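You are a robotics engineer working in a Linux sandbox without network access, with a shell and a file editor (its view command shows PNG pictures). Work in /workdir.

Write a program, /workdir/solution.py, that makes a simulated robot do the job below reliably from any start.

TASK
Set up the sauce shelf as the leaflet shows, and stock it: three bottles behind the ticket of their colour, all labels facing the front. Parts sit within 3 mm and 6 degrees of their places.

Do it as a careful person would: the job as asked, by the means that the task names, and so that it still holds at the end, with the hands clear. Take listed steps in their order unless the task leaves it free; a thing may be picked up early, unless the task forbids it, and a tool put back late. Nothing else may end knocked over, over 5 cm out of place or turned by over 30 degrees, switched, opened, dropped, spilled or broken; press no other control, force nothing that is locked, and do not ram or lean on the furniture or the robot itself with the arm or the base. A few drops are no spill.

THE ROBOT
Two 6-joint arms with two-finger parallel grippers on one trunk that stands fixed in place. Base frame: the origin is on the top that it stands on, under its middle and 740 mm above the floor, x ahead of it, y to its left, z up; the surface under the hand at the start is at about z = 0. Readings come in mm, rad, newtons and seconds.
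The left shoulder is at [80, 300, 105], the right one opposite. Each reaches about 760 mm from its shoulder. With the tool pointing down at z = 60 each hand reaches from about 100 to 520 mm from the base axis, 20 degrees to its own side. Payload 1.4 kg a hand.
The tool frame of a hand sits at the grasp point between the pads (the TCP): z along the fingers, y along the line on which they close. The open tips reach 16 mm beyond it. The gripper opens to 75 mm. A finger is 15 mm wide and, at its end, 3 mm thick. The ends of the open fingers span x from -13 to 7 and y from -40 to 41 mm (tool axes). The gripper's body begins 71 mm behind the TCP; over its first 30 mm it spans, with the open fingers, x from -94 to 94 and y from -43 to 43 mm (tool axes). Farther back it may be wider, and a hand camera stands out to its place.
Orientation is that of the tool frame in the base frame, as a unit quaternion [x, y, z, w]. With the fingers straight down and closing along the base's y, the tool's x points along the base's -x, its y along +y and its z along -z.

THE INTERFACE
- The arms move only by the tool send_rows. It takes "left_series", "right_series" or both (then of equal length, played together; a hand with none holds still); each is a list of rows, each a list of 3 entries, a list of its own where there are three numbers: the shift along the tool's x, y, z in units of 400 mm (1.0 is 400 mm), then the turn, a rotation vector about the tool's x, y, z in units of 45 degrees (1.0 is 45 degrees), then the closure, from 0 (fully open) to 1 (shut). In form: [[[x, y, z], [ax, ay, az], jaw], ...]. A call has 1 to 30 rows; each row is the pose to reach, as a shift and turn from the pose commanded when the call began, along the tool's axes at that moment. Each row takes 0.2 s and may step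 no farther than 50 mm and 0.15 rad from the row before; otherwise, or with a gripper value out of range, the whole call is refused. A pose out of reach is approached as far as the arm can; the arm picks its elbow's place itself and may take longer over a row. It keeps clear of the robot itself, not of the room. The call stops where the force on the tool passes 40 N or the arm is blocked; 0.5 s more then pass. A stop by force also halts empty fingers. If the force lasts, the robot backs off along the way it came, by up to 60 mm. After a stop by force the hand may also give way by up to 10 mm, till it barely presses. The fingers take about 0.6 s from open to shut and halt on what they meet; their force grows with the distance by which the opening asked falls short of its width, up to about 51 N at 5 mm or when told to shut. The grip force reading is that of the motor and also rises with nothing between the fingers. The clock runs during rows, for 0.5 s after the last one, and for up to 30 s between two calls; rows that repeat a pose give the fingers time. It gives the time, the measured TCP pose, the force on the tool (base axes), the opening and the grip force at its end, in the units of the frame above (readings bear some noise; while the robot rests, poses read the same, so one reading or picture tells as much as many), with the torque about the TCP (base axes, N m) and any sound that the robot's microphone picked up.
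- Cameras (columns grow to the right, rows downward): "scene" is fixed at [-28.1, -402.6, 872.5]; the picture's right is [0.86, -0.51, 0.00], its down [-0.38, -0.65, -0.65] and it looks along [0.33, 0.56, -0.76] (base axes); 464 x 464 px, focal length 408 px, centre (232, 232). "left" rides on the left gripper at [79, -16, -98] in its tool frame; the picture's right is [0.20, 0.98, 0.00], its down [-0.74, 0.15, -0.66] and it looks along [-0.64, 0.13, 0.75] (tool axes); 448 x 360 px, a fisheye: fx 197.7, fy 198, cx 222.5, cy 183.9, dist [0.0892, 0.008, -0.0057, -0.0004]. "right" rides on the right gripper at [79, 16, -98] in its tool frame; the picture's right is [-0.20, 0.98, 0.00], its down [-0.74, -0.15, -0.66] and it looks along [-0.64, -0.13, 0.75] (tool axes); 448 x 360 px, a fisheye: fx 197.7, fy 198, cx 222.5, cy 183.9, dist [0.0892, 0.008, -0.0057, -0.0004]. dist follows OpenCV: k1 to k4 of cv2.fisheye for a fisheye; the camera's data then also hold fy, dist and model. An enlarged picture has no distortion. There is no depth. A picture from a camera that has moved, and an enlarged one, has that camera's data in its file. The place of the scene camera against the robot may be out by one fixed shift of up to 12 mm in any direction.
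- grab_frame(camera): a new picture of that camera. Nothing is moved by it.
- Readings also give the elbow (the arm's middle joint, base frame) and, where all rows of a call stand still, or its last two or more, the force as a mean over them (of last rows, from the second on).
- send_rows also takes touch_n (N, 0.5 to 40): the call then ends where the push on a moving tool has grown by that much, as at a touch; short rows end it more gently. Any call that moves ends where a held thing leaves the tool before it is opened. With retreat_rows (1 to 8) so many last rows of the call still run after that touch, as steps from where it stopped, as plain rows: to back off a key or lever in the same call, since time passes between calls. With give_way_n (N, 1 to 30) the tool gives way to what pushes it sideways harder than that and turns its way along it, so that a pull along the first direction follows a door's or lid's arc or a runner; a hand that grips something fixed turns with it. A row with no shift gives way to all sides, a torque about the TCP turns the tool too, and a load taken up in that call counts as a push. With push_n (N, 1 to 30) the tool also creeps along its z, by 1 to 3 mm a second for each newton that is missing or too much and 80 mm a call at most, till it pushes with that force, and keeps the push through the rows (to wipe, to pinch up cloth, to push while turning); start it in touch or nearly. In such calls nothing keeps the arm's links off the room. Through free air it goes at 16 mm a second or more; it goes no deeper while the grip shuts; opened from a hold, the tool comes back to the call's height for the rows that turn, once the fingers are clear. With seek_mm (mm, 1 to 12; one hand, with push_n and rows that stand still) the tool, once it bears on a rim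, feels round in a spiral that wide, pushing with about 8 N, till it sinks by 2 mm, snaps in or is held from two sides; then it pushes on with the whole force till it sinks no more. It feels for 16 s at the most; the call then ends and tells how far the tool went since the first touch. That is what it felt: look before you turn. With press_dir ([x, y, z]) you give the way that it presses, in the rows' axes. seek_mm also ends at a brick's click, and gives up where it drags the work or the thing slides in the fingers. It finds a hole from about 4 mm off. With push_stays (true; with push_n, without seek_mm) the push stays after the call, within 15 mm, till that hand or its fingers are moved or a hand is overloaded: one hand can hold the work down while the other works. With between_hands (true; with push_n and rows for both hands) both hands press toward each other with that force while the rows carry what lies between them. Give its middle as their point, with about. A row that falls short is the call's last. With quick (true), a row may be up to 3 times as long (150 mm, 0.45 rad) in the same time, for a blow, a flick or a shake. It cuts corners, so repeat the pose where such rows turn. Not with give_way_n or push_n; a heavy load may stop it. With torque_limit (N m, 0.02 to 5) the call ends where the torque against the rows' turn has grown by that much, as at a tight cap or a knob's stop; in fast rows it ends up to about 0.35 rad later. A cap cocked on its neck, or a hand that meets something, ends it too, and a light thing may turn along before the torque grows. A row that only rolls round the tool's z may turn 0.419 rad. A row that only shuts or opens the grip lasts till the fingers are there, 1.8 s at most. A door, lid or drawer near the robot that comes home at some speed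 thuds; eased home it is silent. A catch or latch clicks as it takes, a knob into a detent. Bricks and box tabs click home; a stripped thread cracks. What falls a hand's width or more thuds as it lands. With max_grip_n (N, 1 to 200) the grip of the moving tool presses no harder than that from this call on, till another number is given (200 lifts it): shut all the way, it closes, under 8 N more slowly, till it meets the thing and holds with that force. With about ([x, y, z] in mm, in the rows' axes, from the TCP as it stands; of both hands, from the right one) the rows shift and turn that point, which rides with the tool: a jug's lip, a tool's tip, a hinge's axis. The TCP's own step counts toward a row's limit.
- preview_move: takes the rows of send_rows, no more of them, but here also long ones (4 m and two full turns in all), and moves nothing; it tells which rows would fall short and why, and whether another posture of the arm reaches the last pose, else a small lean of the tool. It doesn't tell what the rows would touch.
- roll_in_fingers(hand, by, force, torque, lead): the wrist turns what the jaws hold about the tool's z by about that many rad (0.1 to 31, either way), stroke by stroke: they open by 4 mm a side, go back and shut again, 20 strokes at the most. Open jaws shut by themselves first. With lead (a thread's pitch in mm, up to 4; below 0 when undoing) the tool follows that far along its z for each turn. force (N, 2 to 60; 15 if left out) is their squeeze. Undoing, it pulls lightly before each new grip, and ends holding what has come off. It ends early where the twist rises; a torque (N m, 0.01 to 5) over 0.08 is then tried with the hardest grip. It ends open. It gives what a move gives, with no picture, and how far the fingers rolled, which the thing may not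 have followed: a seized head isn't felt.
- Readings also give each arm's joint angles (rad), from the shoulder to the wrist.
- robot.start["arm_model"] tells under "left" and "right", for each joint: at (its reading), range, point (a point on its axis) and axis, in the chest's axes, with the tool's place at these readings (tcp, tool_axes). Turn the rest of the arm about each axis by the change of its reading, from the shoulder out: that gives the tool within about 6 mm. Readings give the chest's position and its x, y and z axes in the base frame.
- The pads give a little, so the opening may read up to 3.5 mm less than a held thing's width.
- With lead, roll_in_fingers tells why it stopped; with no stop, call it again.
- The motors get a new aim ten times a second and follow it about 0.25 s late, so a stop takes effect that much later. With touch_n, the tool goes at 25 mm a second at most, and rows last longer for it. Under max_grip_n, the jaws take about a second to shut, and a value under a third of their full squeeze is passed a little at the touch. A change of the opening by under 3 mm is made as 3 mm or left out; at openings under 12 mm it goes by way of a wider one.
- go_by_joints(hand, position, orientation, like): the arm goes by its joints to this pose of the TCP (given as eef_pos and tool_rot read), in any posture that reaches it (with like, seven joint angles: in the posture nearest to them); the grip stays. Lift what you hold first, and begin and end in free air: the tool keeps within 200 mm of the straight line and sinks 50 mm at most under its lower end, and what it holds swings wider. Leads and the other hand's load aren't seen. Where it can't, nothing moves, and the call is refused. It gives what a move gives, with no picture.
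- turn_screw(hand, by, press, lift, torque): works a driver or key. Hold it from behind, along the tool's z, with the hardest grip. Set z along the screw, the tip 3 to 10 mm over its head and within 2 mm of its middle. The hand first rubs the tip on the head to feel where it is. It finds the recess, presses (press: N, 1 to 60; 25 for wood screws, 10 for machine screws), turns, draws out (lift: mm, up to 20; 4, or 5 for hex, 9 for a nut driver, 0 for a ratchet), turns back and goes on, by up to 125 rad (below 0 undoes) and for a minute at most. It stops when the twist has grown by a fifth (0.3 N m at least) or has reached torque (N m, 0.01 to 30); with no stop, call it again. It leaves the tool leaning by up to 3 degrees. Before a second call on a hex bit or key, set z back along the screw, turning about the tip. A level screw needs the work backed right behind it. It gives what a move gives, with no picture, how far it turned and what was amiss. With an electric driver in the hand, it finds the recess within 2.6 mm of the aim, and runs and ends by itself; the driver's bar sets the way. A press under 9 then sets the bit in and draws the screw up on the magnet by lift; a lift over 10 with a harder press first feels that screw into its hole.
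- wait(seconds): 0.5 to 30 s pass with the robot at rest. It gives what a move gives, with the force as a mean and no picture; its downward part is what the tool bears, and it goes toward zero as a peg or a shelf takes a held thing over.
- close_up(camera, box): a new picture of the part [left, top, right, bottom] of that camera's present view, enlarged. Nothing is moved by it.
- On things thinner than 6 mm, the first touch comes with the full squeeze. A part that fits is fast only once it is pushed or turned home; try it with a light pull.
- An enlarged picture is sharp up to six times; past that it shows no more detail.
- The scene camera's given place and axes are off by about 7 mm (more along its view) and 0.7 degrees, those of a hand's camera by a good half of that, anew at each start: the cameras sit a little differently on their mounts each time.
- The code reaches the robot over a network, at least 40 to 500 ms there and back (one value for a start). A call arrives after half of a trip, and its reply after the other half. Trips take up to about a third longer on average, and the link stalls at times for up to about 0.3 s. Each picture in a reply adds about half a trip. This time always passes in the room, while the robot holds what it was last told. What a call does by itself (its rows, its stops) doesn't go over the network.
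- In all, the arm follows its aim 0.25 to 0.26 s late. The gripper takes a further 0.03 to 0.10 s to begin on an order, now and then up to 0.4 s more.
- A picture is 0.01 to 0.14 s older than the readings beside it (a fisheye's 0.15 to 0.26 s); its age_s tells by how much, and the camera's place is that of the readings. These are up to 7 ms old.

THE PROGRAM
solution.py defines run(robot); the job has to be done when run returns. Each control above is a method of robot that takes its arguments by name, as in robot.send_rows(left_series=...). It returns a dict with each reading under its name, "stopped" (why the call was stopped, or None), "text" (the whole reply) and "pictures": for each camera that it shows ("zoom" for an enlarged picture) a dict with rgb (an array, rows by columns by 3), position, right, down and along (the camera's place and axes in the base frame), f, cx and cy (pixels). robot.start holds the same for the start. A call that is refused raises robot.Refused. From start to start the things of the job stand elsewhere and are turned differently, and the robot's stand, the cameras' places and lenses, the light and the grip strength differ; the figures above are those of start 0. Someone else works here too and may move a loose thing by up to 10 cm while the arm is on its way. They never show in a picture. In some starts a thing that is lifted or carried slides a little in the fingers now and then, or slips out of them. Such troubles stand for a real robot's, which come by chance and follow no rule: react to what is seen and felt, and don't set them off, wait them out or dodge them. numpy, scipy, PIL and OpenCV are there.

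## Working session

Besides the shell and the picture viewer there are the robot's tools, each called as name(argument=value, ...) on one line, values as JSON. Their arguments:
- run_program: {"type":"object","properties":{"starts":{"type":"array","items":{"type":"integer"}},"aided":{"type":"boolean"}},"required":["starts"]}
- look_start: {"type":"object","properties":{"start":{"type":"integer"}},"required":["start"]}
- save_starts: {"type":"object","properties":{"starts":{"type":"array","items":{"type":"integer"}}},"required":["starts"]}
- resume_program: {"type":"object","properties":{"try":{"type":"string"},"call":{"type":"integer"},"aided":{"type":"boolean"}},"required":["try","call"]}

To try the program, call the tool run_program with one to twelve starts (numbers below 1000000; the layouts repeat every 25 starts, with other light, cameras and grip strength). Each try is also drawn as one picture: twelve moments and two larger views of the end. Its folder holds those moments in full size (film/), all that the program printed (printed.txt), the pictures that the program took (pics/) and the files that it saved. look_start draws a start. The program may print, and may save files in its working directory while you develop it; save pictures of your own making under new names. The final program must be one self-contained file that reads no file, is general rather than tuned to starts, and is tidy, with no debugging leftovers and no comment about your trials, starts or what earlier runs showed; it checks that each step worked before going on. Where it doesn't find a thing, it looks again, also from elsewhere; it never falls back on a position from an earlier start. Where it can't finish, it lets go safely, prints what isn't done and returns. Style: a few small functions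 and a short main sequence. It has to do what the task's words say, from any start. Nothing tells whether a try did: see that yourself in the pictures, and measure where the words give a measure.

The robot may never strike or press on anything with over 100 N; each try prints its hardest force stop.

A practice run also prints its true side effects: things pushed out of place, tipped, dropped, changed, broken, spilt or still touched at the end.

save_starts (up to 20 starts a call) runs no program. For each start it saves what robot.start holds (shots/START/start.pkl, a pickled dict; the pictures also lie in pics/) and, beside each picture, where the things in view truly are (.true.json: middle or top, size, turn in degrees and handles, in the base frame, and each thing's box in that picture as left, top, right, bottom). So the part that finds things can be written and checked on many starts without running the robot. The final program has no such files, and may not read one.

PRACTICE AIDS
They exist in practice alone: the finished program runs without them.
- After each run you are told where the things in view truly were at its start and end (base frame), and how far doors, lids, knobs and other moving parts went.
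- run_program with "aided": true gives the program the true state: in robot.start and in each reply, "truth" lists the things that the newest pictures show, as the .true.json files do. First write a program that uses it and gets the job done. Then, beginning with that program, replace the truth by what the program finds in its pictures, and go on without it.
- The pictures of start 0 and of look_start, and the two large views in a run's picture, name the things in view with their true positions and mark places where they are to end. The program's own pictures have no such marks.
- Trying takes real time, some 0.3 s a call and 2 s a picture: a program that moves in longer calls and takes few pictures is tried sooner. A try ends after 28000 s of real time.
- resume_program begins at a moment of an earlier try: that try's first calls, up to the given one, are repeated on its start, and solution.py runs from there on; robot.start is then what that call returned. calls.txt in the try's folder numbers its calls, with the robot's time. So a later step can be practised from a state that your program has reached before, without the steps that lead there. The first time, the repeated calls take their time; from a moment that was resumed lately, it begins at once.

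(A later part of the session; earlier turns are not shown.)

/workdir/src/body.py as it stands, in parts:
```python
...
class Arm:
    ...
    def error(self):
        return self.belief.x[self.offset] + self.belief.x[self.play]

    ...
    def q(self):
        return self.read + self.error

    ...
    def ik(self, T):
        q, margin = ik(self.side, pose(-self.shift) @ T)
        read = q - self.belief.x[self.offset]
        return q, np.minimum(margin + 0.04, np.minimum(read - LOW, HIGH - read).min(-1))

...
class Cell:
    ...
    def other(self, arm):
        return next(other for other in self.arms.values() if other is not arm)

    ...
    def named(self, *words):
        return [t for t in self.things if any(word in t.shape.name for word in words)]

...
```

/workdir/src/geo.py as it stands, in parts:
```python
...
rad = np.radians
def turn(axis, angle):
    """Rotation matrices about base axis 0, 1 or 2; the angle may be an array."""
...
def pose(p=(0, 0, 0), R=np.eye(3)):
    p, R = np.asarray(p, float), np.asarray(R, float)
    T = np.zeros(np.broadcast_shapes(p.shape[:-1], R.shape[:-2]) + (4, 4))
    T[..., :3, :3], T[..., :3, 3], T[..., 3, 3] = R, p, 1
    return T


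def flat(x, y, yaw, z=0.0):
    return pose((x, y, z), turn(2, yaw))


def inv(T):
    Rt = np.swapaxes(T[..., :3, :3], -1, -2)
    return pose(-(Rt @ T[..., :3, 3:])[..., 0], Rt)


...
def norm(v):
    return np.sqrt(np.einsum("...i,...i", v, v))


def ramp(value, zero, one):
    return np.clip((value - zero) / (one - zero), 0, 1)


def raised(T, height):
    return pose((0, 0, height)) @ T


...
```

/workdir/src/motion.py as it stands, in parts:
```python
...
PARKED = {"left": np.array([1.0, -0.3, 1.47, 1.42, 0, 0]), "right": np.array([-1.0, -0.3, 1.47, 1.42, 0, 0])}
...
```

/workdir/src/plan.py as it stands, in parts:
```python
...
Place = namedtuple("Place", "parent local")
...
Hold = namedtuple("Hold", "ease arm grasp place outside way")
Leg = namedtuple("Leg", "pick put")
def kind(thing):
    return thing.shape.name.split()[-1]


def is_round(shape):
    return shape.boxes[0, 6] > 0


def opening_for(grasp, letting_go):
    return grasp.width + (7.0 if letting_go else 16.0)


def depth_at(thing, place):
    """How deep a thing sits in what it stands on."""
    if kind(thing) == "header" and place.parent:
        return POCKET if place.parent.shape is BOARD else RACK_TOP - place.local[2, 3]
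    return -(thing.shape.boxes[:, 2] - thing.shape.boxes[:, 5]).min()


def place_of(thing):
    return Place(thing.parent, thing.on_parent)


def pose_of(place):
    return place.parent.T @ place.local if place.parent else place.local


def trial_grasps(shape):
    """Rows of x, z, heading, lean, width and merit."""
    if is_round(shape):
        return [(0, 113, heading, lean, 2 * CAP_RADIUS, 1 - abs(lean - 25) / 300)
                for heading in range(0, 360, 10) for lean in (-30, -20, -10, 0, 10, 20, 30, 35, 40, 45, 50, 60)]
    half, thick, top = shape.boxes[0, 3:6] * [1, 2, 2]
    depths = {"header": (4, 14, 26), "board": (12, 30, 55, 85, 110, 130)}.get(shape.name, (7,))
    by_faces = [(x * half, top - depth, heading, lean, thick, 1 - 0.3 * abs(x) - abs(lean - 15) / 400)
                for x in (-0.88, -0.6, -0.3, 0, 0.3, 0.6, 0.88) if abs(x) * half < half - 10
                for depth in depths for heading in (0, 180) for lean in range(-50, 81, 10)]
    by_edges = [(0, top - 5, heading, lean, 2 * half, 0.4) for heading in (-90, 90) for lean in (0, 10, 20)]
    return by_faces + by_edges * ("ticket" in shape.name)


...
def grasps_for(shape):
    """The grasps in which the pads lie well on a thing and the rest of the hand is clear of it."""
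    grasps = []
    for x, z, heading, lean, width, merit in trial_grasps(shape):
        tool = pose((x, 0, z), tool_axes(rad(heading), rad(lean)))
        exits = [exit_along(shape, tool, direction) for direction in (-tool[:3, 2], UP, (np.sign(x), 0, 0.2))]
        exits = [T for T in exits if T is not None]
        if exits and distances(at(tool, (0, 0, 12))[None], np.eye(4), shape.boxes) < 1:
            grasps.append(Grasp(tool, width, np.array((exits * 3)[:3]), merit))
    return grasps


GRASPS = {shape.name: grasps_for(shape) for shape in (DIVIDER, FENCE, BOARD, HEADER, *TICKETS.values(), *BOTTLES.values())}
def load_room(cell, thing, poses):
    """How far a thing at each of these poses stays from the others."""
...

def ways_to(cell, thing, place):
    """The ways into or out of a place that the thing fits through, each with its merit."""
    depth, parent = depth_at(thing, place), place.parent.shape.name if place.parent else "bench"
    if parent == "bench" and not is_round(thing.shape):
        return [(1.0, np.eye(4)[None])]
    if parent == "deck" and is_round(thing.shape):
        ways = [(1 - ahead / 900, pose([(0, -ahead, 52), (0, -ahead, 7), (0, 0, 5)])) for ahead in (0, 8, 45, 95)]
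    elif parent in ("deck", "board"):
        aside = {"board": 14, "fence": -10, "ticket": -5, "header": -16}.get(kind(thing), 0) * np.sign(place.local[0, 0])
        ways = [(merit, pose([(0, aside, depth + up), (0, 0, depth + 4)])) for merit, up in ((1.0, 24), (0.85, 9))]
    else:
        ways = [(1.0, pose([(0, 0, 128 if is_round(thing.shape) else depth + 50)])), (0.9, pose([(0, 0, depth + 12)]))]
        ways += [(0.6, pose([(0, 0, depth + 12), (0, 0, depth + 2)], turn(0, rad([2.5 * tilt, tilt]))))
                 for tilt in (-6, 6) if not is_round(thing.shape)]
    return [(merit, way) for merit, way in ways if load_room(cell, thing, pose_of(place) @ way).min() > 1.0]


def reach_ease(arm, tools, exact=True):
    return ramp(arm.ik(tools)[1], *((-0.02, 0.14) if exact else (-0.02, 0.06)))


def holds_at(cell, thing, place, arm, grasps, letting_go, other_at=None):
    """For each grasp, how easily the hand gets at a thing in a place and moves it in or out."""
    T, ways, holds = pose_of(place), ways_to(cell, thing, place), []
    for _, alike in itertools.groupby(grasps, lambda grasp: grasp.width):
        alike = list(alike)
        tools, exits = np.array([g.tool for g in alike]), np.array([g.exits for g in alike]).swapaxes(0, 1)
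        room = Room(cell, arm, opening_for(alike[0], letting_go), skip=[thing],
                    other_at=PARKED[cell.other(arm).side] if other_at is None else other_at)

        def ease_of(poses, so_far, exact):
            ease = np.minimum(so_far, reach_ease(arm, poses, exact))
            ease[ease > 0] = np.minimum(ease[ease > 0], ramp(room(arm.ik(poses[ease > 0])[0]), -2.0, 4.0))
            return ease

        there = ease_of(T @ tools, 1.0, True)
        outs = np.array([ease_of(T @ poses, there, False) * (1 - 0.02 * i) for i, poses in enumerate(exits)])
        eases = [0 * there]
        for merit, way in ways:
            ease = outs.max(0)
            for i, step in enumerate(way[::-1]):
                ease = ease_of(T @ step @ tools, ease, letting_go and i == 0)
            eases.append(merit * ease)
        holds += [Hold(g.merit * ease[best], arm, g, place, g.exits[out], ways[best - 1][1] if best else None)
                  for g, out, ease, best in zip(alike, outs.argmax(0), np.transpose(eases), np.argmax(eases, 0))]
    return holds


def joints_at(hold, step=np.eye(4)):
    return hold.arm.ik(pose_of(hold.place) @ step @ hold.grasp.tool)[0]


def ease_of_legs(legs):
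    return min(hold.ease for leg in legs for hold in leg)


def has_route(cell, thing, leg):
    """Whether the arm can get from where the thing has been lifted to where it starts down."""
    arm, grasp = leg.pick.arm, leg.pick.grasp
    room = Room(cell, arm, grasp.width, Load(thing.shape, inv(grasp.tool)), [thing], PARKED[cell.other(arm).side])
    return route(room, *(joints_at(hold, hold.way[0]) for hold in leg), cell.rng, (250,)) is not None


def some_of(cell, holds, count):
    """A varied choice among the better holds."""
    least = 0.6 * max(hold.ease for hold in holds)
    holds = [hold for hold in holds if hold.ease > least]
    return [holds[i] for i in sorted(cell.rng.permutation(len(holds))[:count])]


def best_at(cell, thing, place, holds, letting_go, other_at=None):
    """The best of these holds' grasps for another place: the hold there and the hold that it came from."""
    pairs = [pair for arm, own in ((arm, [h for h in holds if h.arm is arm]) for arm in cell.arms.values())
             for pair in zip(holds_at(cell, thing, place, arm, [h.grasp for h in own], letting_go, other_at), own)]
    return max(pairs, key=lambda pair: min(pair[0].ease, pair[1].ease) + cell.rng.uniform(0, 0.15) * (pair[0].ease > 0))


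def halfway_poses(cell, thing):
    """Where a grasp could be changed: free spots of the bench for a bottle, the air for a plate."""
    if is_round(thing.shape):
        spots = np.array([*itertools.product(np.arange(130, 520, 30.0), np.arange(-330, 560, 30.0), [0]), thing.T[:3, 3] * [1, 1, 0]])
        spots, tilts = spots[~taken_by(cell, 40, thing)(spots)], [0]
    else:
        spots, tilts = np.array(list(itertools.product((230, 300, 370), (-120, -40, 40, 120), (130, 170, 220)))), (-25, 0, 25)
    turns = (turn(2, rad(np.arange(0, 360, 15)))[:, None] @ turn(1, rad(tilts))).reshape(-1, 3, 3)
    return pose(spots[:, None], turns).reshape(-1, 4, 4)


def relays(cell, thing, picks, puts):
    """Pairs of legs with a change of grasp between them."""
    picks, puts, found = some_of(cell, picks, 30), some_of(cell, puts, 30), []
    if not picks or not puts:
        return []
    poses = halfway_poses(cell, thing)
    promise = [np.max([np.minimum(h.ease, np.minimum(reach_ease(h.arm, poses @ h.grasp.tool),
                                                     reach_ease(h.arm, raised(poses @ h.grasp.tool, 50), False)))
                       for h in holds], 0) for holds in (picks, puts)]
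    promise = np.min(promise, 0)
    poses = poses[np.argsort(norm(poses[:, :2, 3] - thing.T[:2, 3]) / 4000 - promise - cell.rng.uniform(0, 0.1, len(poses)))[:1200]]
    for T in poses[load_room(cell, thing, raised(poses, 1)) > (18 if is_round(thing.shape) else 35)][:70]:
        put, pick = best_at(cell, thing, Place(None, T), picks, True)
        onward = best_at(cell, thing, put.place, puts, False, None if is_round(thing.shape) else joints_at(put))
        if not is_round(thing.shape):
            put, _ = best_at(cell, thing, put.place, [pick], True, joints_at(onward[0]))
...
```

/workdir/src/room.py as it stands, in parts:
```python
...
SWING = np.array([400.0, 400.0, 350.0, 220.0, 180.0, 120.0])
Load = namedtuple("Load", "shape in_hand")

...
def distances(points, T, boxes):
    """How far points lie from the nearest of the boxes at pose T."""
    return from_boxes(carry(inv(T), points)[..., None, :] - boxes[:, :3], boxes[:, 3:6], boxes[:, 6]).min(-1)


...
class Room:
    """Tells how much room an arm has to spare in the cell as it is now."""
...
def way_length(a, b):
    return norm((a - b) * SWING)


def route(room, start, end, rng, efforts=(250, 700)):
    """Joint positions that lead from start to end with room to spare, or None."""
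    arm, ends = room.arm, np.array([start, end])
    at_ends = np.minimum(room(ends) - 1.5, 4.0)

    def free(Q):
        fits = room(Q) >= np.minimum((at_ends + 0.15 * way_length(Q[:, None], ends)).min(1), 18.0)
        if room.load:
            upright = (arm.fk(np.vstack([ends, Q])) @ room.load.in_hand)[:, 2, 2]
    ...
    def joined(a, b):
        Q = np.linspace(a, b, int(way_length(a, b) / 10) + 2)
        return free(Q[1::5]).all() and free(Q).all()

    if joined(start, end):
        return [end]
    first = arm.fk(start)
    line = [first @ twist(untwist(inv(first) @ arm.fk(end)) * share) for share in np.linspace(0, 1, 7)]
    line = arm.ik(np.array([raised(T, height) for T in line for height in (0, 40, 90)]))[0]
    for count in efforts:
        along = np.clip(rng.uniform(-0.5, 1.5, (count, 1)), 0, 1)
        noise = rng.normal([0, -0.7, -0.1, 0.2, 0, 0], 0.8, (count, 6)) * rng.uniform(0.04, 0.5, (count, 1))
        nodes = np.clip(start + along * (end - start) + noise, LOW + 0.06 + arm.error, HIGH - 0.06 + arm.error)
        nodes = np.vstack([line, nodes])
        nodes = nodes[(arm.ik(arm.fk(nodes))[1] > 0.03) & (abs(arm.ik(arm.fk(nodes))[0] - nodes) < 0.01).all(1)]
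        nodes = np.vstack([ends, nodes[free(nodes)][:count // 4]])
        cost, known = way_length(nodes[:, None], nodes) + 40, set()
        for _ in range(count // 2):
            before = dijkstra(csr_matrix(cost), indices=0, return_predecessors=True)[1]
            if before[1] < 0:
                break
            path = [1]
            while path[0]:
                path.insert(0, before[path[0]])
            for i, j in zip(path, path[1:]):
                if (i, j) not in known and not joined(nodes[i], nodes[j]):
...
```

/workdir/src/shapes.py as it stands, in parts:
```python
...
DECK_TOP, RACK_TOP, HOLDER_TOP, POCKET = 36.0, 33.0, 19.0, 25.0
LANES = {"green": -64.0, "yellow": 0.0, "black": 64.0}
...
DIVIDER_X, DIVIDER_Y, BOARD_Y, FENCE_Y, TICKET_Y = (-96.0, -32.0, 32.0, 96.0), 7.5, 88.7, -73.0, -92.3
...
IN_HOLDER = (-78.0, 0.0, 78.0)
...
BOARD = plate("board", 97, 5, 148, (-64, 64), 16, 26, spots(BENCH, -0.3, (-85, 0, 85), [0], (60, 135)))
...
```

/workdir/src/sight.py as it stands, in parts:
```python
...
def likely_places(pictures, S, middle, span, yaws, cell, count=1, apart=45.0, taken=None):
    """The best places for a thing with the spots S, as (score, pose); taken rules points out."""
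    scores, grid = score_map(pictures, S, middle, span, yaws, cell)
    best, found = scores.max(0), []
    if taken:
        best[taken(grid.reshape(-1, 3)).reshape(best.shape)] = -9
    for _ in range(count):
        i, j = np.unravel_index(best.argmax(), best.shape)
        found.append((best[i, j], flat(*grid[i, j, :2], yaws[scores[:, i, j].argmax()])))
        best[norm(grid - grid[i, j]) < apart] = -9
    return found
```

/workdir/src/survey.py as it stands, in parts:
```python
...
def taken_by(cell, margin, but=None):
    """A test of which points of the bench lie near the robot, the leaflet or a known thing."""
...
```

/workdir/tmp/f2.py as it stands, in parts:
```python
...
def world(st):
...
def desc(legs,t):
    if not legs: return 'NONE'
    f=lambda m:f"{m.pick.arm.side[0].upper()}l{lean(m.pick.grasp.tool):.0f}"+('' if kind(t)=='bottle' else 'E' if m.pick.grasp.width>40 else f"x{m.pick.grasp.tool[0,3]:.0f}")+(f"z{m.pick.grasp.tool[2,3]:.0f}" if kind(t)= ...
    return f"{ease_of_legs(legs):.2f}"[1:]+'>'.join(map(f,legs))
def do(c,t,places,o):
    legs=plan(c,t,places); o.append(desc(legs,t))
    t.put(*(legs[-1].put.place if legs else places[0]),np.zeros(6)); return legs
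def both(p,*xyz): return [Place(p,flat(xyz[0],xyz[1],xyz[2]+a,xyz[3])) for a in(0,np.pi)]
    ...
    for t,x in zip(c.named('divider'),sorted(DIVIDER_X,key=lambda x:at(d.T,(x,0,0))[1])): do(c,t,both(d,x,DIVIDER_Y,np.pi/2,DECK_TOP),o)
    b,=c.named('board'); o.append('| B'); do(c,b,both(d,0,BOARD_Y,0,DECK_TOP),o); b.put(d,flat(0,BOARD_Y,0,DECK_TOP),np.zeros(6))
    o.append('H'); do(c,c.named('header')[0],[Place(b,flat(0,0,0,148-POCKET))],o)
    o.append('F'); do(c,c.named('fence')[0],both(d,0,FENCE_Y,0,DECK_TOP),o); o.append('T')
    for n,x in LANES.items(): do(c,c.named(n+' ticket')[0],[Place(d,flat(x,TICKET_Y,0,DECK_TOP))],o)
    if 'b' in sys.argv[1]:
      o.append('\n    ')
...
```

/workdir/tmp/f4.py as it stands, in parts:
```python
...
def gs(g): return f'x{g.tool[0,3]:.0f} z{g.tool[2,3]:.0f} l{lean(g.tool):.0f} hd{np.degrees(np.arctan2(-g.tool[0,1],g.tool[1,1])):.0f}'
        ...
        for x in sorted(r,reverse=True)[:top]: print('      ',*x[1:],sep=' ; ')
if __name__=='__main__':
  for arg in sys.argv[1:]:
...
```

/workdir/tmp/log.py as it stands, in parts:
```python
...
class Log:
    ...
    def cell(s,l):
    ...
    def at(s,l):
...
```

```bash
cd /workdir && python - <<'EOF'
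s=open('src/plan.py').read()
a=s.index('def ways_to'); b=s.index('def reach_ease')
s=s[:a]+'''def ways_to(cell, thing, place):
    """The ways into or out of a place that the thing fits through, each with its merit."""
    depth, parent = depth_at(thing, place), place.parent.shape.name if place.parent else None
    aside = {"board": 14, "fence": -10, "ticket": -5, "header": -16}.get(kind(thing), 0) * np.sign(place.local[0, 0])
    if is_round(thing.shape) and parent:
        ways = [(1 - ahead / 900, [(0, -ahead, 52), (0, -ahead, 7), (0, 0, 5)], 0) for ahead in (0, 8, 45, 95)]
    elif is_round(thing.shape):
        ways = [(1.0, [(0, 0, 128)], 0), (0.9, [(0, 0, 12)], 0)]
    elif parent is None:
        return [(1.0, np.array([np.eye(4)] * 2))]
    else:
        aside *= parent != "rack"
        ways = [(merit, [(0, aside, depth + up), (0, 0, depth + 4)], 0) for merit, up in ((1.0, 50), (0.98, 24), (0.9, 9))]
        tilts = (-4.5, -2, 2, 4.5) if parent == "rack" else (-2, 2)
        ways += [(0.8 - abs(tilt) / 9, [(0, 0, depth + 10), (0, 0, depth + 3)], tilt) for tilt in tilts if depth > 20]
    foot = pose((0, 0, -depth))
    ways = [(merit, foot @ pose([*shifts, (0, 0, 0)], turn(0, rad(tilt + np.sign(tilt) * np.linspace(8, 0, len(shifts) + 1)))) @ inv(foot))
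            for merit, shifts, tilt in ways]
    return [(merit, way) for merit, way in ways if load_room(cell, thing, pose_of(place) @ way[:-1]).min() > 1.0]


'''+s[b:]
a=s.index('def holds_at'); b=s.index('def has_route')
s=s[:a]+'''def holds_at(cell, thing, place, arm, grasps, letting_go, other_at=None):
    """For each grasp, how easily the hand gets at a thing in a place and moves it in or out."""
    T, ways, holds = pose_of(place), ways_to(cell, thing, place), []
    for _, alike in itertools.groupby(grasps, lambda grasp: grasp.width):
        alike = list(alike)
        tools, exits = np.array([g.tool for g in alike]), np.array([g.exits for g in alike]).swapaxes(0, 1)
        room = Room(cell, arm, opening_for(thing, alike[0], letting_go), skip=[thing],
                    other_at=PARKED[cell.other(arm).side] if other_at is None else other_at)
        best = [Hold(0.0, arm, grasp, place, None, None) for grasp in alike]

        def ease_of(poses, so_far, exact):
            ease = np.minimum(so_far, reach_ease(arm, T @ poses, exact))
            ease[ease > 0] = np.minimum(ease[ease > 0], ramp(room(arm.ik(T @ poses[ease > 0])[0]), -2.0, 4.0))
            return ease

        for merit, way in ways:
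            ease = np.array([merit * hold.grasp.merit > hold.ease for hold in best], float)
            for i, step in enumerate(way[::-1]):
                ease = ease_of(step @ tools, ease, i <= letting_go)
            outside = way[-1] @ exits
            outside[..., :3, :3] = way[0, :3, :3] @ exits[..., :3, :3]
            outs = np.array([ease_of(poses, ease, False) * (1 - 0.02 * i) for i, poses in enumerate(outside)])
            best = [max(hold, Hold(merit * hold.grasp.merit * outs[out, i], arm, hold.grasp, place, outside[out, i], way),
                        key=lambda hold: hold.ease) for i, (hold, out) in enumerate(zip(best, outs.argmax(0)))]
        holds += best
    return holds


def joints_at(hold, step):
    return hold.arm.ik(pose_of(hold.place) @ hold.way[step] @ hold.grasp.tool)[0]


def worth(legs):
    """How promising a plan is: every hold should be easy, and the ways few and short."""
    ease = np.prod([hold.ease for leg in legs for hold in leg]) * 0.7 ** (len(legs) - 1)
    return ease and ease * (1 - sum(way_length(*(joints_at(hold, 0) for hold in leg)) for leg in legs) / 9000)


'''+s[b:]
s=s.replace("*(joints_at(hold, hold.way[0]) for hold in leg)","*(joints_at(hold, 0) for hold in leg)")
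s=s.replace('''def opening_for(grasp, letting_go):
    return grasp.width + (7.0 if letting_go else 16.0)''','''def opening_for(thing, grasp, letting_go):
    return grasp.width + (7.0 if letting_go else 15.0) + 10 * (thing.shape is BOARD)''')
a=s.index('def some_of')
s=s[:a]+'''def some_of(cell, holds, count):
    """A varied choice among the better holds."""
    eases = np.array([hold.ease for hold in holds])
    return [holds[i] for i in sorted(np.argsort(-eases * cell.rng.uniform(0, 1, len(holds)) ** 2)[:count]) if eases[i] > 0]


def best_at(cell, thing, place, holds, letting_go, other_at=None, luck=0.1):
    """The best of these holds' grasps for another place: the hold there and the hold that it came from."""
    pairs = [pair for arm, own in ((arm, [h for h in holds if h.arm is arm]) for arm in cell.arms.values())
             for pair in zip(holds_at(cell, thing, place, arm, [h.grasp for h in own], letting_go, other_at), own)]
    return max(pairs, key=lambda pair: pair[0].ease * pair[1].ease * cell.rng.uniform(1 - luck, 1))


def halfway_places(cell, thing):
    """Where a grasp could be changed: the bench for a bottle, a free slot for a ticket, else the air."""
    if kind(thing) == "ticket":
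        slots = [(cell.holder, x, 0, HOLDER_TOP) for x in IN_HOLDER] + [(cell.deck, x, TICKET_Y, DECK_TOP) for x in LANES.values()]
        return [Place(parent, flat(x, y, yaw, z)) for parent, x, y, z in slots for yaw in (0, np.pi)
                if all(norm(at(parent.T, (x, y, z)) - t.T[:3, 3]) > 20 for t in cell.named("ticket") if t is not thing)]
    if is_round(thing.shape):
        spots = np.array([*itertools.product(np.arange(130, 520, 30.0), np.arange(-330, 560, 30.0), [0]), thing.T[:3, 3] * [1, 1, 0]])
        spots, tilts = spots[~taken_by(cell, 45, thing)(spots)], [0]
    else:
        spots, tilts = np.array(list(itertools.product((230, 300, 370), (-120, -40, 40, 120), (130, 170, 220)))), (-25, 0, 25)
    turns = (turn(2, rad(np.arange(0, 360, 15)))[:, None] @ turn(1, rad(tilts))).reshape(-1, 3, 3)
    return [Place(None, T) for T in pose(spots[:, None], turns).reshape(-1, 4, 4)]


def relays(cell, thing, picks, puts):
    """Pairs of legs with a change of grasp between them."""
    picks, puts, places, found = some_of(cell, picks, 40), some_of(cell, puts, 40), halfway_places(cell, thing), []
    poses, in_air = np.array([pose_of(place) for place in places]), kind(thing) not in ("bottle", "ticket")
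    promise = np.prod([np.max([h.ease * h.grasp.merit * reach_ease(h.arm, poses @ h.grasp.tool)
                               * reach_ease(h.arm, raised(poses @ h.grasp.tool, 50), False) for h in holds], 0)
                       for holds in (picks, puts)], 0)
    order = np.argsort(-promise * (cell.rng.uniform(0.8, 1, len(poses)) - norm(poses[:, :2, 3] - thing.T[:2, 3]) / 3000))[:1200]
    if in_air:
        order = order[load_room(cell, thing, poses[order]) > 35]
    for i in order[:70]:
        put, pick = best_at(cell, thing, places[i], picks, True, luck=0.8 if in_air else 0.1)
        if put.ease:
            onward = best_at(cell, thing, places[i], puts, False, joints_at(put, -1) if in_air else None)
            if in_air and onward[0].ease:
                put, _ = best_at(cell, thing, places[i], [pick], True, joints_at(onward[0], -1))
            found.append([Leg(pick, put), Leg(*onward)])
        if sum(worth(legs) > 0.45 * promise.max() for legs in found) > 3:
            break
    return found


def first_with_route(cell, thing, options, least=0.0):
    options = sorted((legs for legs in options if worth(legs) > least), key=worth, reverse=True)
    return next((legs for legs in options[:3] + options[3::6][:4] if all(has_route(cell, thing, leg) for leg in legs)), [])


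def plan(cell, thing, places, may_relay=True):
    """The legs that bring a thing to one of the places; none if no way is found."""
    grasps, arms = GRASPS[thing.shape.name], list(cell.arms.values())
    picks = {arm: holds_at(cell, thing, place_of(thing), arm, grasps, False) for arm in arms}
    puts = {arm: [hold for place in places for hold in holds_at(cell, thing, place, arm, grasps, True)] for arm in arms}
    legs = first_with_route(cell, thing, [[Leg(*holds)] for arm in arms for holds in zip(picks[arm] * len(places), puts[arm])])
    if kind(thing) in ("bottle", "ticket"):
        sides = [(sum(picks.values(), []), sum(puts.values(), []))]
    else:
        sides = [(picks[arm], puts[cell.other(arm)]) for arm in arms]
    for these, those in sides * may_relay:
        least = worth(legs) if legs else 0.0
        if 0.55 * max(hold.ease for hold in these) * max(hold.ease for hold in those) > least:
            legs = first_with_route(cell, thing, relays(cell, thing, these, those), least) or legs
    return legs
'''
s=s.replace('"header": (4, 14, 26)','"header": (1, 6, 14, 26)').replace("for lean in range(-50, 81, 10)]","for lean in range(-50, 101, 10)]")
s=s.replace("by_edges = [(0, top - 5, heading, lean, 2 * half, 0.4) for heading in (-90, 90) for lean in (0, 10, 20)]","by_edges = [(0, top - depth, heading, lean, 2 * half, 0.4 + depth / 100)\n                for depth in (0, 6) for heading in (-90, 90) for lean in (-10, 0, 10, 20)]")
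s=s.replace("if exits and distances(at(tool, (0, 0, 12))[None], np.eye(4), shape.boxes) < 1:","if exits and distances(at(tool, (0, 0, 8))[None], np.eye(4), shape.boxes) < 1:")
open('src/plan.py','w').write(s)
s=open('tmp/f2.py').read()
s=s.replace('''f"{ease_of_legs(legs):.2f}"[1:]+'>'.join(map(f,legs))''','''f"{legs[0].pick.ease:.2f}"[1:]+'>'.join(map(f,legs))+f"{legs[-1].put.ease:.2f}"[1:]''')
s=s.replace('''    for n,x in LANES.items(): do(c,c.named(n+' ticket')[0],[Place(d,flat(x,TICKET_Y,0,DECK_TOP))],o)
''','''    todo=dict(LANES)
    while todo:
        P={n:plan(c,c.named(n+' ticket')[0],[Place(d,flat(x,TICKET_Y,0,DECK_TOP))]) for n,x in todo.items()}
        n=max(P,key=lambda n:worth(P[n]) if P[n] else 0); t=c.named(n+' ticket')[0]; o.append(n[0]+desc(P[n],t)); t.put(d,flat(todo.pop(n),TICKET_Y,0,DECK_TOP),np.zeros(6))
''')
s=s.replace("    b,=c.named('board'); o.append('| B')","    o=[] if 'NONE' not in o else o\n    b,=c.named('board'); o.append('B')")
open('tmp/f2.py','w').write(s)
EOF
cd tmp; (python f2.py p $(seq 0 2 24) > o1.txt 2>&1 &  python f2.py p $(seq 1 2 23) > o2.txt 2>&1; wait); sort -n o1.txt o2.txt
```

```text
0 [288. 204. -94.] B .96Ll30x0z118.54 H .89Ll60x0>Rl60x31.80 F .99Ll20x0.99 T y.96Ll-0x0.83 b.96Ll-0x0.83 g.99Ll10x0.81 5s
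1 [286. 188. -80.] B .94Ll40x0z118.90 H .89Ll60x0.67 F .99Ll20x0.99 T y.96Ll-0x0.83 b.99Ll10x0.81 g.91Ll10x0.81 4s
2 [375. 187. -88.] B .96Ll30x0z118.54 H .89Ll60x0>Rl70x61.67 F .99Ll20x0.99 T y.99Ll10x0.81 b.96Ll30x0.59 g.65Rl10x7>Ll10x0.81 6s
3 [ 376.  270. -175.] B .96Ll30x0z118.96 H .89Ll60x0>Rl70x31.44 F .99Ll20x0.99 T b.35Ll-0E.46 gNONE yNONE 24s
4 [356. 200. -80.] B .91Ll50x0z118.88 H .89Ll60x0.50 F .99Ll20x0.99 T b.99Ll10x0.81 g.96Ll-0x0.83 y.96Ll-0x0.83 3s
5 [382. 191.  75.] B .74Ll10x29z93.50 H .72Ll-10x0>Rl90x-61.63 F .99Ll20x0.87 T b.99Ll20x0.65 y.87Ll-0x-7.65 g.99Ll20x0>Ll-0x-7.65 10s
6 [ 308.  208. -173.] B .96Ll30x0z118.96 H .89Ll60x0>Rl60x31.78 F .99Ll20x0.99 T b.46Ll10E.46 g.45Ll10E.46 y.99Rl20x0>Ll10E.42 13s
7 [354. 380. -90.] B .23Ll-0x-29z93.48 H .89Ll60x0>Rl90x90.33 F .99Ll20x0.99 T b.96Ll-0x0.59 y.46Ll-0E>Ll-0x0.83 g.46Rl-0E>Ll-10x0.53 5s
8 [ 361.  196. -100.] B .84Ll20x-29z93.50 H .89Ll60x0>Rl60x31.78 F .99Ll20x0.99 T b.96Ll-0x0.83 g.96Ll-0x0.83 y.99Ll10x0.81 6s
9 [295.  98. -93.] B .94Ll40x0z136.92 H .89Ll60x0.89 F .99Ll20x0.99 T b.96Rl-0x0.83 y.99Rl10x0.81 g.46Rl-10E>Ll40x0.53 5s
10 [ 332.  192. -102.] B .73Ll20x-29z93.50 H .89Ll60x0>Rl60x31.80 F .99Ll20x0.99 T y.96Ll-0x0.83 b.99Ll10x0.81 g.99Ll20x0.70 6s
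11 [256.  90. -89.] B .96Ll30x0z118.94 H .89Ll60x0.89 F .99Ll20x0.99 T y.96Ll-0x0.83 b.96Rl-0x0.83 g.91Rl-20x0>Rl10x0.79 6s
12 [358. 175. -86.] B .89Ll60x0z136.67 H .89Ll60x0.47 F .99Ll20x0.99 T y.96Ll-0x0.83 b.99Ll10x0.81 g.80Ll20x0.70 4s
13 [343. 199. -82.] B .89Ll60x0z136.72 H .89Ll60x0.48 F .99Ll20x0.99 T y.96Ll-0x0.83 b.96Ll-0x0.83 g.99Ll10x0.81 4s
14 [372. 284.  -4.] B .94Ll30x0z118.96 H .89Ll60x0.89 F NONE T y.93Ll-0x0.83 b.96Ll-0x0.81 g.87Ll30x-7.32 6s
15 [346. 179.  93.] B .90Ll40x0z118.92 H .36Ll30x-90.66 F .99Ll20x0.99 T y.96Ll-0x0.83 b.99Ll10x0.81 g.99Ll20x0>Ll-0x0.67 8s
16 [247. 144. -95.] B .94Ll40x0z118.90 H .89Ll60x0.50 F .99Ll20x0.99 T y.96Ll-0x0.83 b.99Rl10x0.81 g.99Ll20x0.70 5s
17 [324. 193.  20.] B .96Ll30x0z118.96 H .89Ll60x0.89 F .99Ll20x0.99 T y.96Ll-0x0.83 b.99Ll10x0.81 g.97Ll10x0.81 5s
18 [378. 196. -85.] B .53Ll40x0z118.53 H .89Ll60x0>Rl70x61.36 F .99Ll20x0.99 T b.99Ll10x0.81 g.96Ll-0x0.83 y.96Ll-0x0.83 4s
19 [390. 188. -90.] B .92Ll40x0z118.53 H .89Ll60x0>Rl70x61.67 F .99Ll20x0.99 T y.96Ll-0x0.83 b.99Ll10x0.81 g.99Ll20x0.70 4s
20 [302. 196. -83.] B .91Ll50x0z118.88 H .89Ll60x0.46 F .99Ll20x0.99 T y.96Ll-0x0.83 b.99Ll10x0.81 g.96Ll30x0.59 5s
21 [322. 178. -93.] B .92Ll30x0z118.56 H .89Ll60x0>Rl60x31.80 F .99Ll20x0.99 T b.96Ll-0x0.83 y.96Ll-0x0.83 g.96Ll-0x0.83 4s
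22 [272. 295.  97.] B .19Ll10x-85z93.67 H .84Ll-0x0>Rl90x-90.55 F .99Ll20x0.99 T b.96Ll-0x0.83 g.99Ll20x0.70 y.94Ll-10x0.53 6s
23 [339. 199. -10.] B .89Ll50x0z118.91 H .89Ll60x0.89 F .96Ll30x0.96 T y.96Ll-0x0.83 b.99Ll20x0.70 g.87Rl-0x-7.71 5s
24 [316. 196. -81.] B .91Ll50x0z118.88 H .89Ll60x0.50 F .99Ll20x0.99 T y.99Ll10x0.81 b.99Ll10x0.81 g.97Ll10x0.81 4s
```

```bash
cd /workdir/tmp && cat > f7.py <<'EOF'
from f4 import *
import room as RM
def prep(st,w):
    c=world(st); d=c.deck
    for t,x in zip(c.named('divider'),DIVIDER_X): t.put(d,flat(x,DIVIDER_Y,np.pi/2,DECK_TOP),np.zeros(6))
    b,=c.named('board'); jobs=[('B',b,both(d,0,BOARD_Y,0,DECK_TOP)),('H',c.named('header')[0],[Place(b,flat(0,0,0,148-POCKET))]),('F',c.named('fence')[0],both(d,0,FENCE_Y,0,DECK_TOP))]
    for k,t,pl in jobs:
        if k==w: return c,t,pl
        t.put(*pl[0],np.zeros(6))
    n=next(n for n in LANES if n[0]==w); return c,c.named(n+' ticket')[0],[Place(d,flat(LANES[n],TICKET_Y,0,DECK_TOP))]
if __name__=='__main__':
  for arg in sys.argv[1:]:
    c,t,pl=prep(int(arg[1:]),arg[0]); G=GRASPS[t.shape.name]; a=c.arms['left']; print(arg)
    picks=holds_at(c,t,place_of(t),a,G,False); puts=[h for p in pl for h in holds_at(c,t,p,a,G,True)]
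    O=sorted([[Leg(*h)] for h in zip(picks*len(pl),puts)],key=worth,reverse=True)
    for (leg,) in O[:4]:
        if not worth([leg]): break
        g=leg.pick.grasp; room=Room(c,a,g.width,Load(t.shape,inv(g.tool)),[t],PARKED['right']); E=np.array([joints_at(h,0) for h in leg]); Q=np.linspace(*E,16); t0=time.time()
        print(' ',gs(g),round(leg.pick.ease,2),round(leg.put.ease,2),np.degrees(E).round(0).tolist(),room(Q).round(0),[route(room,*E,c.rng,(n,)) is not None for n in (250,250,700,700)],round(time.time()-t0,1))
EOF
python f7.py F14 g3 y3 b3 g6
```

```text
F14
  x0 z31 l20 hd-0 0.99 0.99 [[47.0, 24.0, 74.0, 65.0, -10.0, -29.0], [-19.0, 4.0, 99.0, 58.0, 5.0, 14.0]] [ 25.  25.  25.  25.  25.  14. -12. -26. -20. -20.  -8.  14.  17.  20.  21.  24.] [False, True, True, True] 2.6
  x0 z31 l10 hd-0 0.99 0.83 [[45.0, 34.0, 58.0, 79.0, -5.0, -29.0], [-17.0, 13.0, 88.0, 70.0, 2.0, 14.0]] [ 25.  25.  25.  25.  25.  22.   1. -17. -17. -16.  -9.  14.  17.  21.  21.  24.] [False, False, False, True] 3.1
  x60 z31 l20 hd-0 0.81 0.81 [[43.0, 38.0, 51.0, 72.0, -9.0, -26.0], [-16.0, 16.0, 83.0, 61.0, 4.0, 12.0]] [ 25.  25.  25.  25.  25.  25.   2. -24. -20. -20. -16.  10.  18.  21.  21.  24.] [False, False, False, False] 3.0
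  x60 z31 l30 hd-0 0.78 0.78 [[45.0, 27.0, 71.0, 55.0, -14.0, -26.0], [-17.0, 7.0, 97.0, 46.0, 7.0, 12.0]] [ 25.  25.  25.  25.  25.  25.  -1. -27. -23. -22. -15.  12.  19.  21.  20.  24.] [False, False, False, True] 2.9
g3
  x0 z28 l-10 hd-90 0.33 0.46 [[-71.0, -7.0, 115.0, 67.0, 9.0, -112.0], [22.0, 24.0, 76.0, 83.0, -10.0, 72.0]] [ 25.  25.  -4.   1.   2. -12. -23. -23. -23. -23.  -1.  20.  16.   9.  11.  25.] [False, False, False, False] 3.6
  x0 z34 l-10 hd-90 0.29 0.4 [[-71.0, -7.0, 114.0, 69.0, 9.0, -112.0], [22.0, 24.0, 74.0, 84.0, -10.0, 72.0]] [ 25.  25.   2.   6.   2. -12. -23. -23. -23. -23.  -1.  24.  16.   9.  11.  25.] [False, False, False, True] 2.9
y3
  x0 z28 l-10 hd-90 0.32 0.46 [[-79.0, 27.0, 76.0, 75.0, 10.0, -103.0], [26.0, 11.0, 94.0, 79.0, -9.0, 68.0]] [ 13.   3.  -6.  -6.  -5. -14.  -6. -19. -23. -23.  -5.  19.  17.  17.  14.  25.] [False, True, True, False] 3.1
  x0 z34 l-10 hd-90 0.28 0.4 [[-79.0, 27.0, 74.0, 76.0, 10.0, -103.0], [26.0, 11.0, 93.0, 81.0, -9.0, 68.0]] [ 14.   6.  -5.  -5.  -4.  -8.  -5. -19. -23. -23.  -5.  20.  18.  17.  14.  25.] [False, False, True, True] 3.1
b3
  x0 z28 l-10 hd-90 0.46 0.46 [[-76.0, 10.0, 99.0, 69.0, 10.0, -107.0], [31.0, -2.0, 107.0, 79.0, -9.0, 63.0]] [ 25.  16.  -6. -10.   2.  -7. -23. -30. -23.  -8.  23.  20.  17.  14.  14.  25.] [True, False, True, False] 2.8
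  x0 z28 l-0 hd-90 0.35 0.46 [[-71.0, 12.0, 93.0, 74.0, -0.0, -111.0], [25.0, -6.0, 109.0, 77.0, -0.0, 69.0]] [ 25.  19.  -5. -10.   7.  -7. -23. -23. -23. -13.  25.  23.  21.  19.  16.  25.] [False, False, True, False] 3.0
  x0 z34 l-10 hd-90 0.4 0.4 [[-76.0, 10.0, 97.0, 70.0, 10.0, -107.0], [31.0, -2.0, 106.0, 81.0, -9.0, 63.0]] [ 25.  17.  -5.  -4.   8.  -7. -23. -24. -23.  -8.  25.  22.  18.  14.  14.  25.] [False, False, True, False] 3.0
  x0 z34 l-0 hd-90 0.31 0.4 [[-71.0, 12.0, 92.0, 76.0, -0.0, -111.0], [25.0, -6.0, 107.0, 79.0, -0.0, 69.0]] [ 25.  20.  -4.  -4.  11.  -7. -23. -23. -23. -13.  25.  23.  21.  19.  16.  25.] [False, True, False, False] 3.1
g6
  x0 z28 l10 hd-90 0.45 0.46 [[-79.0, 46.0, 48.0, 86.0, -10.0, -92.0], [6.0, 4.0, 99.0, 78.0, 10.0, 92.0]] [ 18.  25.  12.  -6.   5. -11.  -4.  -6. -23. -21. -20.   1.  -1.   2.  18.  25.] [False, True, True, True] 3.3
  x0 z34 l10 hd-90 0.36 0.4 [[-79.0, 45.0, 51.0, 84.0, -10.0, -92.0], [6.0, 4.0, 97.0, 79.0, 10.0, 92.0]] [ 13.  25.  11.  -7.   4. -15.  -7.  -6. -23. -21. -20.   3.   2.   5.  18.  25.] [True, True, True, True] 3.2
```

```bash
cd /workdir && python - <<'EOF'
s=open('src/room.py').read()
s=s.replace('''Load = namedtuple''','''RAISED = ((-0.3, 1.47, 1.42), (0.0, 1.15, 1.45), (0.25, 0.95, 1.45), (-0.2, 1.15, 1.45), (-0.6, 1.9, 1.45), (-0.65, 2.25, 1.4))
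Load = namedtuple''')
s=s.replace('''    line = arm.ik(np.array([raised(T, height) for T in line for height in (0, 40, 90)]))[0]
''','''    line = arm.ik(np.array([raised(T, height) for T in line for height in (0, 40, 90)]))[0]
    over = [np.r_[q[0], posture + arm.error[1:4], q[4:]] for q in np.linspace(start, end, 4) for posture in RAISED]
''')
s=s.replace("nodes = np.vstack([line, nodes])","nodes = np.vstack([line, over, nodes])")
s=s.replace("[:count // 4]])","[:20 + count // 4]])")
s=s.replace("for _ in range(count // 2):","for _ in range(count):")
open('src/room.py','w').write(s)
EOF
cd tmp; python f7.py F14 g3 y3 b3 g6 | sed 's/\[\[.*\]\] \[[^]]*\]//'
```

```text
F14
  x0 z31 l20 hd-0 0.99 0.99  [True, True, True, True] 2.9
  x0 z31 l10 hd-0 0.99 0.83  [True, True, True, True] 4.3
  x60 z31 l20 hd-0 0.81 0.81  [False, True, True, False] 5.8
  x60 z31 l30 hd-0 0.78 0.78  [True, True, True, True] 4.4
g3
  x0 z28 l-10 hd-90 0.33 0.46  [True, True, True, True] 5.8
  x0 z34 l-10 hd-90 0.29 0.4  [True, True, True, True] 3.4
y3
  x0 z28 l-10 hd-90 0.32 0.46  [True, True, True, True] 3.9
  x0 z34 l-10 hd-90 0.28 0.4  [True, True, True, True] 3.7
b3
  x0 z28 l-10 hd-90 0.46 0.46  [True, True, True, True] 3.2
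  x0 z28 l-0 hd-90 0.35 0.46  [True, True, True, True] 2.6
  x0 z34 l-10 hd-90 0.4 0.4  [True, True, True, True] 3.9
  x0 z34 l-0 hd-90 0.31 0.4  [True, True, True, True] 2.4
g6
  x0 z28 l10 hd-90 0.45 0.46  [True, True, True, True] 3.4
  x0 z34 l10 hd-90 0.36 0.4  [True, True, True, True] 3.8
```

```bash
cd /workdir && sed -i 's/efforts=(250, 700))/efforts=(250, 500, 1000))/' src/room.py && cd tmp && (python f2.py b $(seq 0 2 24) > o1.txt 2>&1 &  python f2.py b $(seq 1 2 23) > o2.txt 2>&1; wait); cat o1.txt o2.txt | sed 's/ B .* T / T /'
```

```text
0 [288. 204. -94.] T y.96Ll-0x0.83 b.96Ll-0x0.83 g.99Ll10x0.81 
     .97Rl35>Ll45.93 .95Rl40>Ll45.93 .93Ll45.93 | .83Ll45.93 .95Ll40.95 .87Rl35.93 | .88Rl60>Ll35.97 .93Rl45.93 .97Rl35.97 | 16s
2 [375. 187. -88.] T y.99Ll10x0.81 b.96Ll30x0.59 g.65Rl10x7>Ll10x0.81 
     .98Rl30>Ll45.93 .97Rl35>Ll45.93 .93Ll45.93 | .98Ll30.98 .81Ll50.92 .85Rl40.90 | .88Rl60.88 .95Ll40.95 .97Rl35.97 | 12s
4 [356. 200. -80.] T b.99Ll10x0.81 g.96Ll-0x0.83 y.96Ll-0x0.83 
     .98Rl30>Ll45.93 .98Rl30>Ll50.92 .93Ll45.93 | .98Ll30.98 .95Ll40.95 .89Ll30.98 | .93Rl45>Ll40.95 .93Rl45.93 .87Rl35.97 | 9s
6 [ 308.  208. -173.] T y.46Ll10E.46 b.46Ll-0E.42 g.45Ll10E.42 
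     .98Rl30>Ll45.93 .94Rl40>Ll45.93 .97Rl35>Ll50.92 | .98Ll30.98 .85Ll40.95 .87Ll35.97 | .87Rl35>Ll30.98 .95Ll40.95 .95Rl40>Ll30.98 | 30s
8 [ 361.  196. -100.] T b.96Ll-0x0.83 g.96Ll-0x0.83 y.99Ll10x0.81 
     .78Ll60.82 .97Rl35>Ll45.93 .93Ll45.93 | .98Ll30.98 .89Ll30.98 .81Rl40.94 | .92Rl40>Ll30.98 .84Ll45.93 .93Rl45.93 | 15s
10 [ 332.  192. -102.] T y.96Ll-0x0.83 b.99Ll10x0.81 g.99Ll20x0.70 
     .98Rl30>Ll45.93 .98Rl30>Ll45.93 .93Ll45.93 | .98Ll30.98 .85Ll40.95 .85Ll40.68 | .97Rl35>Ll35.97 .89Ll30.98 .97Rl35.97 | 18s
12 [358. 175. -86.] T y.96Ll-0x0.83 b.99Ll10x0.81 g.80Ll20x0.70 
     .97Rl35>Ll45.93 .98Rl30>Ll45.93 .93Ll45.93 | .98Ll30.98 .89Ll30.98 .85Rl40.95 | .92Rl50>Ll40.95 .79Ll30.98 .98Rl30.98 | 13s
14 [372. 284.  -4.] T y.93Ll-0x0.83 b.96Ll-0x0.81 g.87Ll30x-7.32 
     .73Ll-30.69 .98Ll30>Ll-20.84 .97Ll35>Ll-30.69 | .97Ll35.97 .97Ll35.97 .87Ll35.75 | .88Rl60.88 .97Ll35>Ll30.98 .95Ll40.95 | 14s
16 [247. 144. -95.] T y.96Ll-0x0.83 b.99Rl10x0.81 g.99Ll20x0.70 
     .98Rl30>Ll45.93 .91Ll45.93 .97Rl35>Rl45.93 | .89Ll30.98 .95Rl40.95 .89Rl30.98 | .92Rl40.68 .87Ll35.97 | 12s
18 [378. 196. -85.] T b.99Ll10x0.81 g.96Ll-0x0.83 y.96Ll-0x0.83 
     .98Rl30>Ll45.93 .97Rl35>Ll50.92 .93Ll45.93 | .98Ll30.98 .89Ll30.98 .83Rl40.90 | .80Ll60.88 .88Rl60.75 .97Rl35.97 | 13s
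20 [302. 196. -83.] T y.96Ll-0x0.83 b.99Ll10x0.81 g.96Ll30x0.59 
     .97Rl35>Ll45.93 .89Rl30>Ll45.93 .93Ll45.93 | .98Ll30.98 .95Ll40.95 .92Rl50.92 | .92Rl50.78 .95Rl40.95 .98Rl30.98 | 11s
22 [272. 295.  97.] T b.96Ll-0x0.83 g.99Ll20x0.70 y.94Ll-10x0.53 
     .84Ll10.53 .97Ll35>Ll10.51 .85Ll10.51 | .87Ll35.73 .89Ll30.98 .93Rl45>Ll30.98 | .95Rl40>Ll30.98 .97Ll35>Ll30.98 .89Rl30>Ll30.98 | 14s
24 [316. 196. -81.] T y.99Ll10x0.81 b.99Ll10x0.81 g.97Ll10x0.81 
     .93Rl45>Ll45.93 .98Rl30>Ll45.93 .93Ll45.93 | .98Ll30.98 .93Rl45.93 .95Rl40.89 | .92Rl50.87 .85Ll40.95 .98Rl30.98 | 10s
1 [286. 188. -80.] T y.96Ll-0x0.83 b.99Ll10x0.81 g.91Ll10x0.81 
     .97Rl35>Ll45.93 .97Rl35>Ll45.93 .93Ll45.93 | .98Ll30.98 .95Rl40.94 .95Rl40.94 | .92Rl50>Ll20.98 .89Ll30.98 .98Rl30.98 | 10s
3 [ 376.  270. -175.] T b.46Ll-10E.46 g.33Ll-10E.46 y.32Ll-10E.41 
     .95Ll40>Ll60.82 .93Ll45.91 .93Rl45>Ll45.91 | .96Ll30.98 .89Ll30>Ll35.97 .98Rl30>Ll30.98 | .95Rl40>Ll50.92 .95Ll35.74 .87Ll35.97 | 30s
5 [382. 191.  75.] T b.99Ll20x0.65 y.87Ll-0x-7.65 g.99Ll20x0>Ll-0x-7.65 
     .97Rl35>Ll10.51 .97Rl35>Ll10.54 .98Rl30>Ll10.54 | .95Rl40>Ll20.98 .89Ll30>Ll20.98 .89Rl30>Ll20.98 | .88Rl60.75 .87Ll35.95 .98Rl30>Ll30.98 | 19s
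7 [354. 380. -90.] T b.96Ll-0x0.59 y.46Ll-0E>Ll-0x0.83 g.46Rl-0E>Ll-10x0.53 
     .84Ll45.93 .93Ll45.93 .93Ll45.93 | .98Ll30.98 .97Ll35.97 .95Ll40.95 | .95Ll40.95 .96Ll30.98 .97Ll35.97 | 11s
9 [295.  98. -93.] T b.96Rl-0x0.83 y.99Rl10x0.81 g.46Rl-10E>Ll40x0.53 
     .74Ll50.78 .98Rl30>Rl45.93 .93Rl45.93 | .95Rl40.95 .84Ll45.93 .89Rl30.98 | .92Rl40.95 .98Rl30.98 .98Rl30.98 | 12s
11 [256.  90. -89.] T y.96Ll-0x0.83 b.96Rl-0x0.83 g.91Rl-20x0>Rl10x0.79 
     .79Ll45.93 .87Ll60.82 .98Rl30>Rl45.93 | .97Rl35.97 .97Rl35.97 | .98Rl30.98 .98Rl30.96 | 13s
13 [343. 199. -82.] T y.96Ll-0x0.83 b.96Ll-0x0.83 g.99Ll10x0.81 
     .84Ll45.93 .97Rl35>Ll45.93 .93Ll45.93 | .98Ll30.98 .93Ll40.95 .87Rl35.88 | .80Ll60.87 .93Rl45.93 .97Rl35.97 | 10s
15 [346. 179.  93.] T y.96Ll-0x0.83 b.99Ll10x0.81 g.99Ll20x0>Ll-0x0.67 
     .97Rl35>Ll10.44 .98Rl30>Ll10.54 .98Rl30>Ll10.54 | .87Ll35.72 .87Ll35.75 .97Rl35>Ll30.98 | .95Rl40>Ll30.98 .98Rl30>Ll30.98 .97Rl35>Ll20.98 | 26s
17 [324. 193.  20.] T y.96Ll-0x0.83 b.99Ll10x0.81 g.97Ll10x0.81 
     .92Rl50.91 .98Rl30>Rl60.84 .80Rl60.28 | .97Ll35>Ll20.97 .92Rl50.87 .92Rl50.86 | .93Rl45.93 .93Rl45>Ll20.98 .97Rl35>Ll30.98 | 11s
19 [390. 188. -90.] T y.96Ll-0x0.83 b.99Ll10x0.81 g.99Ll20x0.70 
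     .98Rl30>Ll45.93 .97Rl35>Ll50.92 .88Rl60.88 | .98Ll30.98 .95Ll40.95 .95Rl40.95 | .97Rl35>Ll40.95 .89Ll20.98 .97Rl35.94 | 12s
21 [322. 178. -93.] T b.96Ll-0x0.83 y.96Ll-0x0.83 g.96Ll-0x0.83 
     .97Rl35>Ll45.93 .98Rl30>Ll45.93 .93Ll45.93 | .98Ll30.98 .89Ll30.98 .85Rl40.95 | .87Rl60.88 .95Rl40.95 .98Rl30.98 | 12s
23 [339. 199. -10.] T y.96Ll-0x0.83 b.99Ll20x0.70 g.87Rl-0x-7.71 
     .92Rl50.87 .98Rl30>Rl60.88 .88Rl60.82 | .95Ll40.95 .89Ll30.98 .84Ll45.93 | .85Rl40.95 .91Ll45>Ll35.97 .93Rl45.93 | 10s
```

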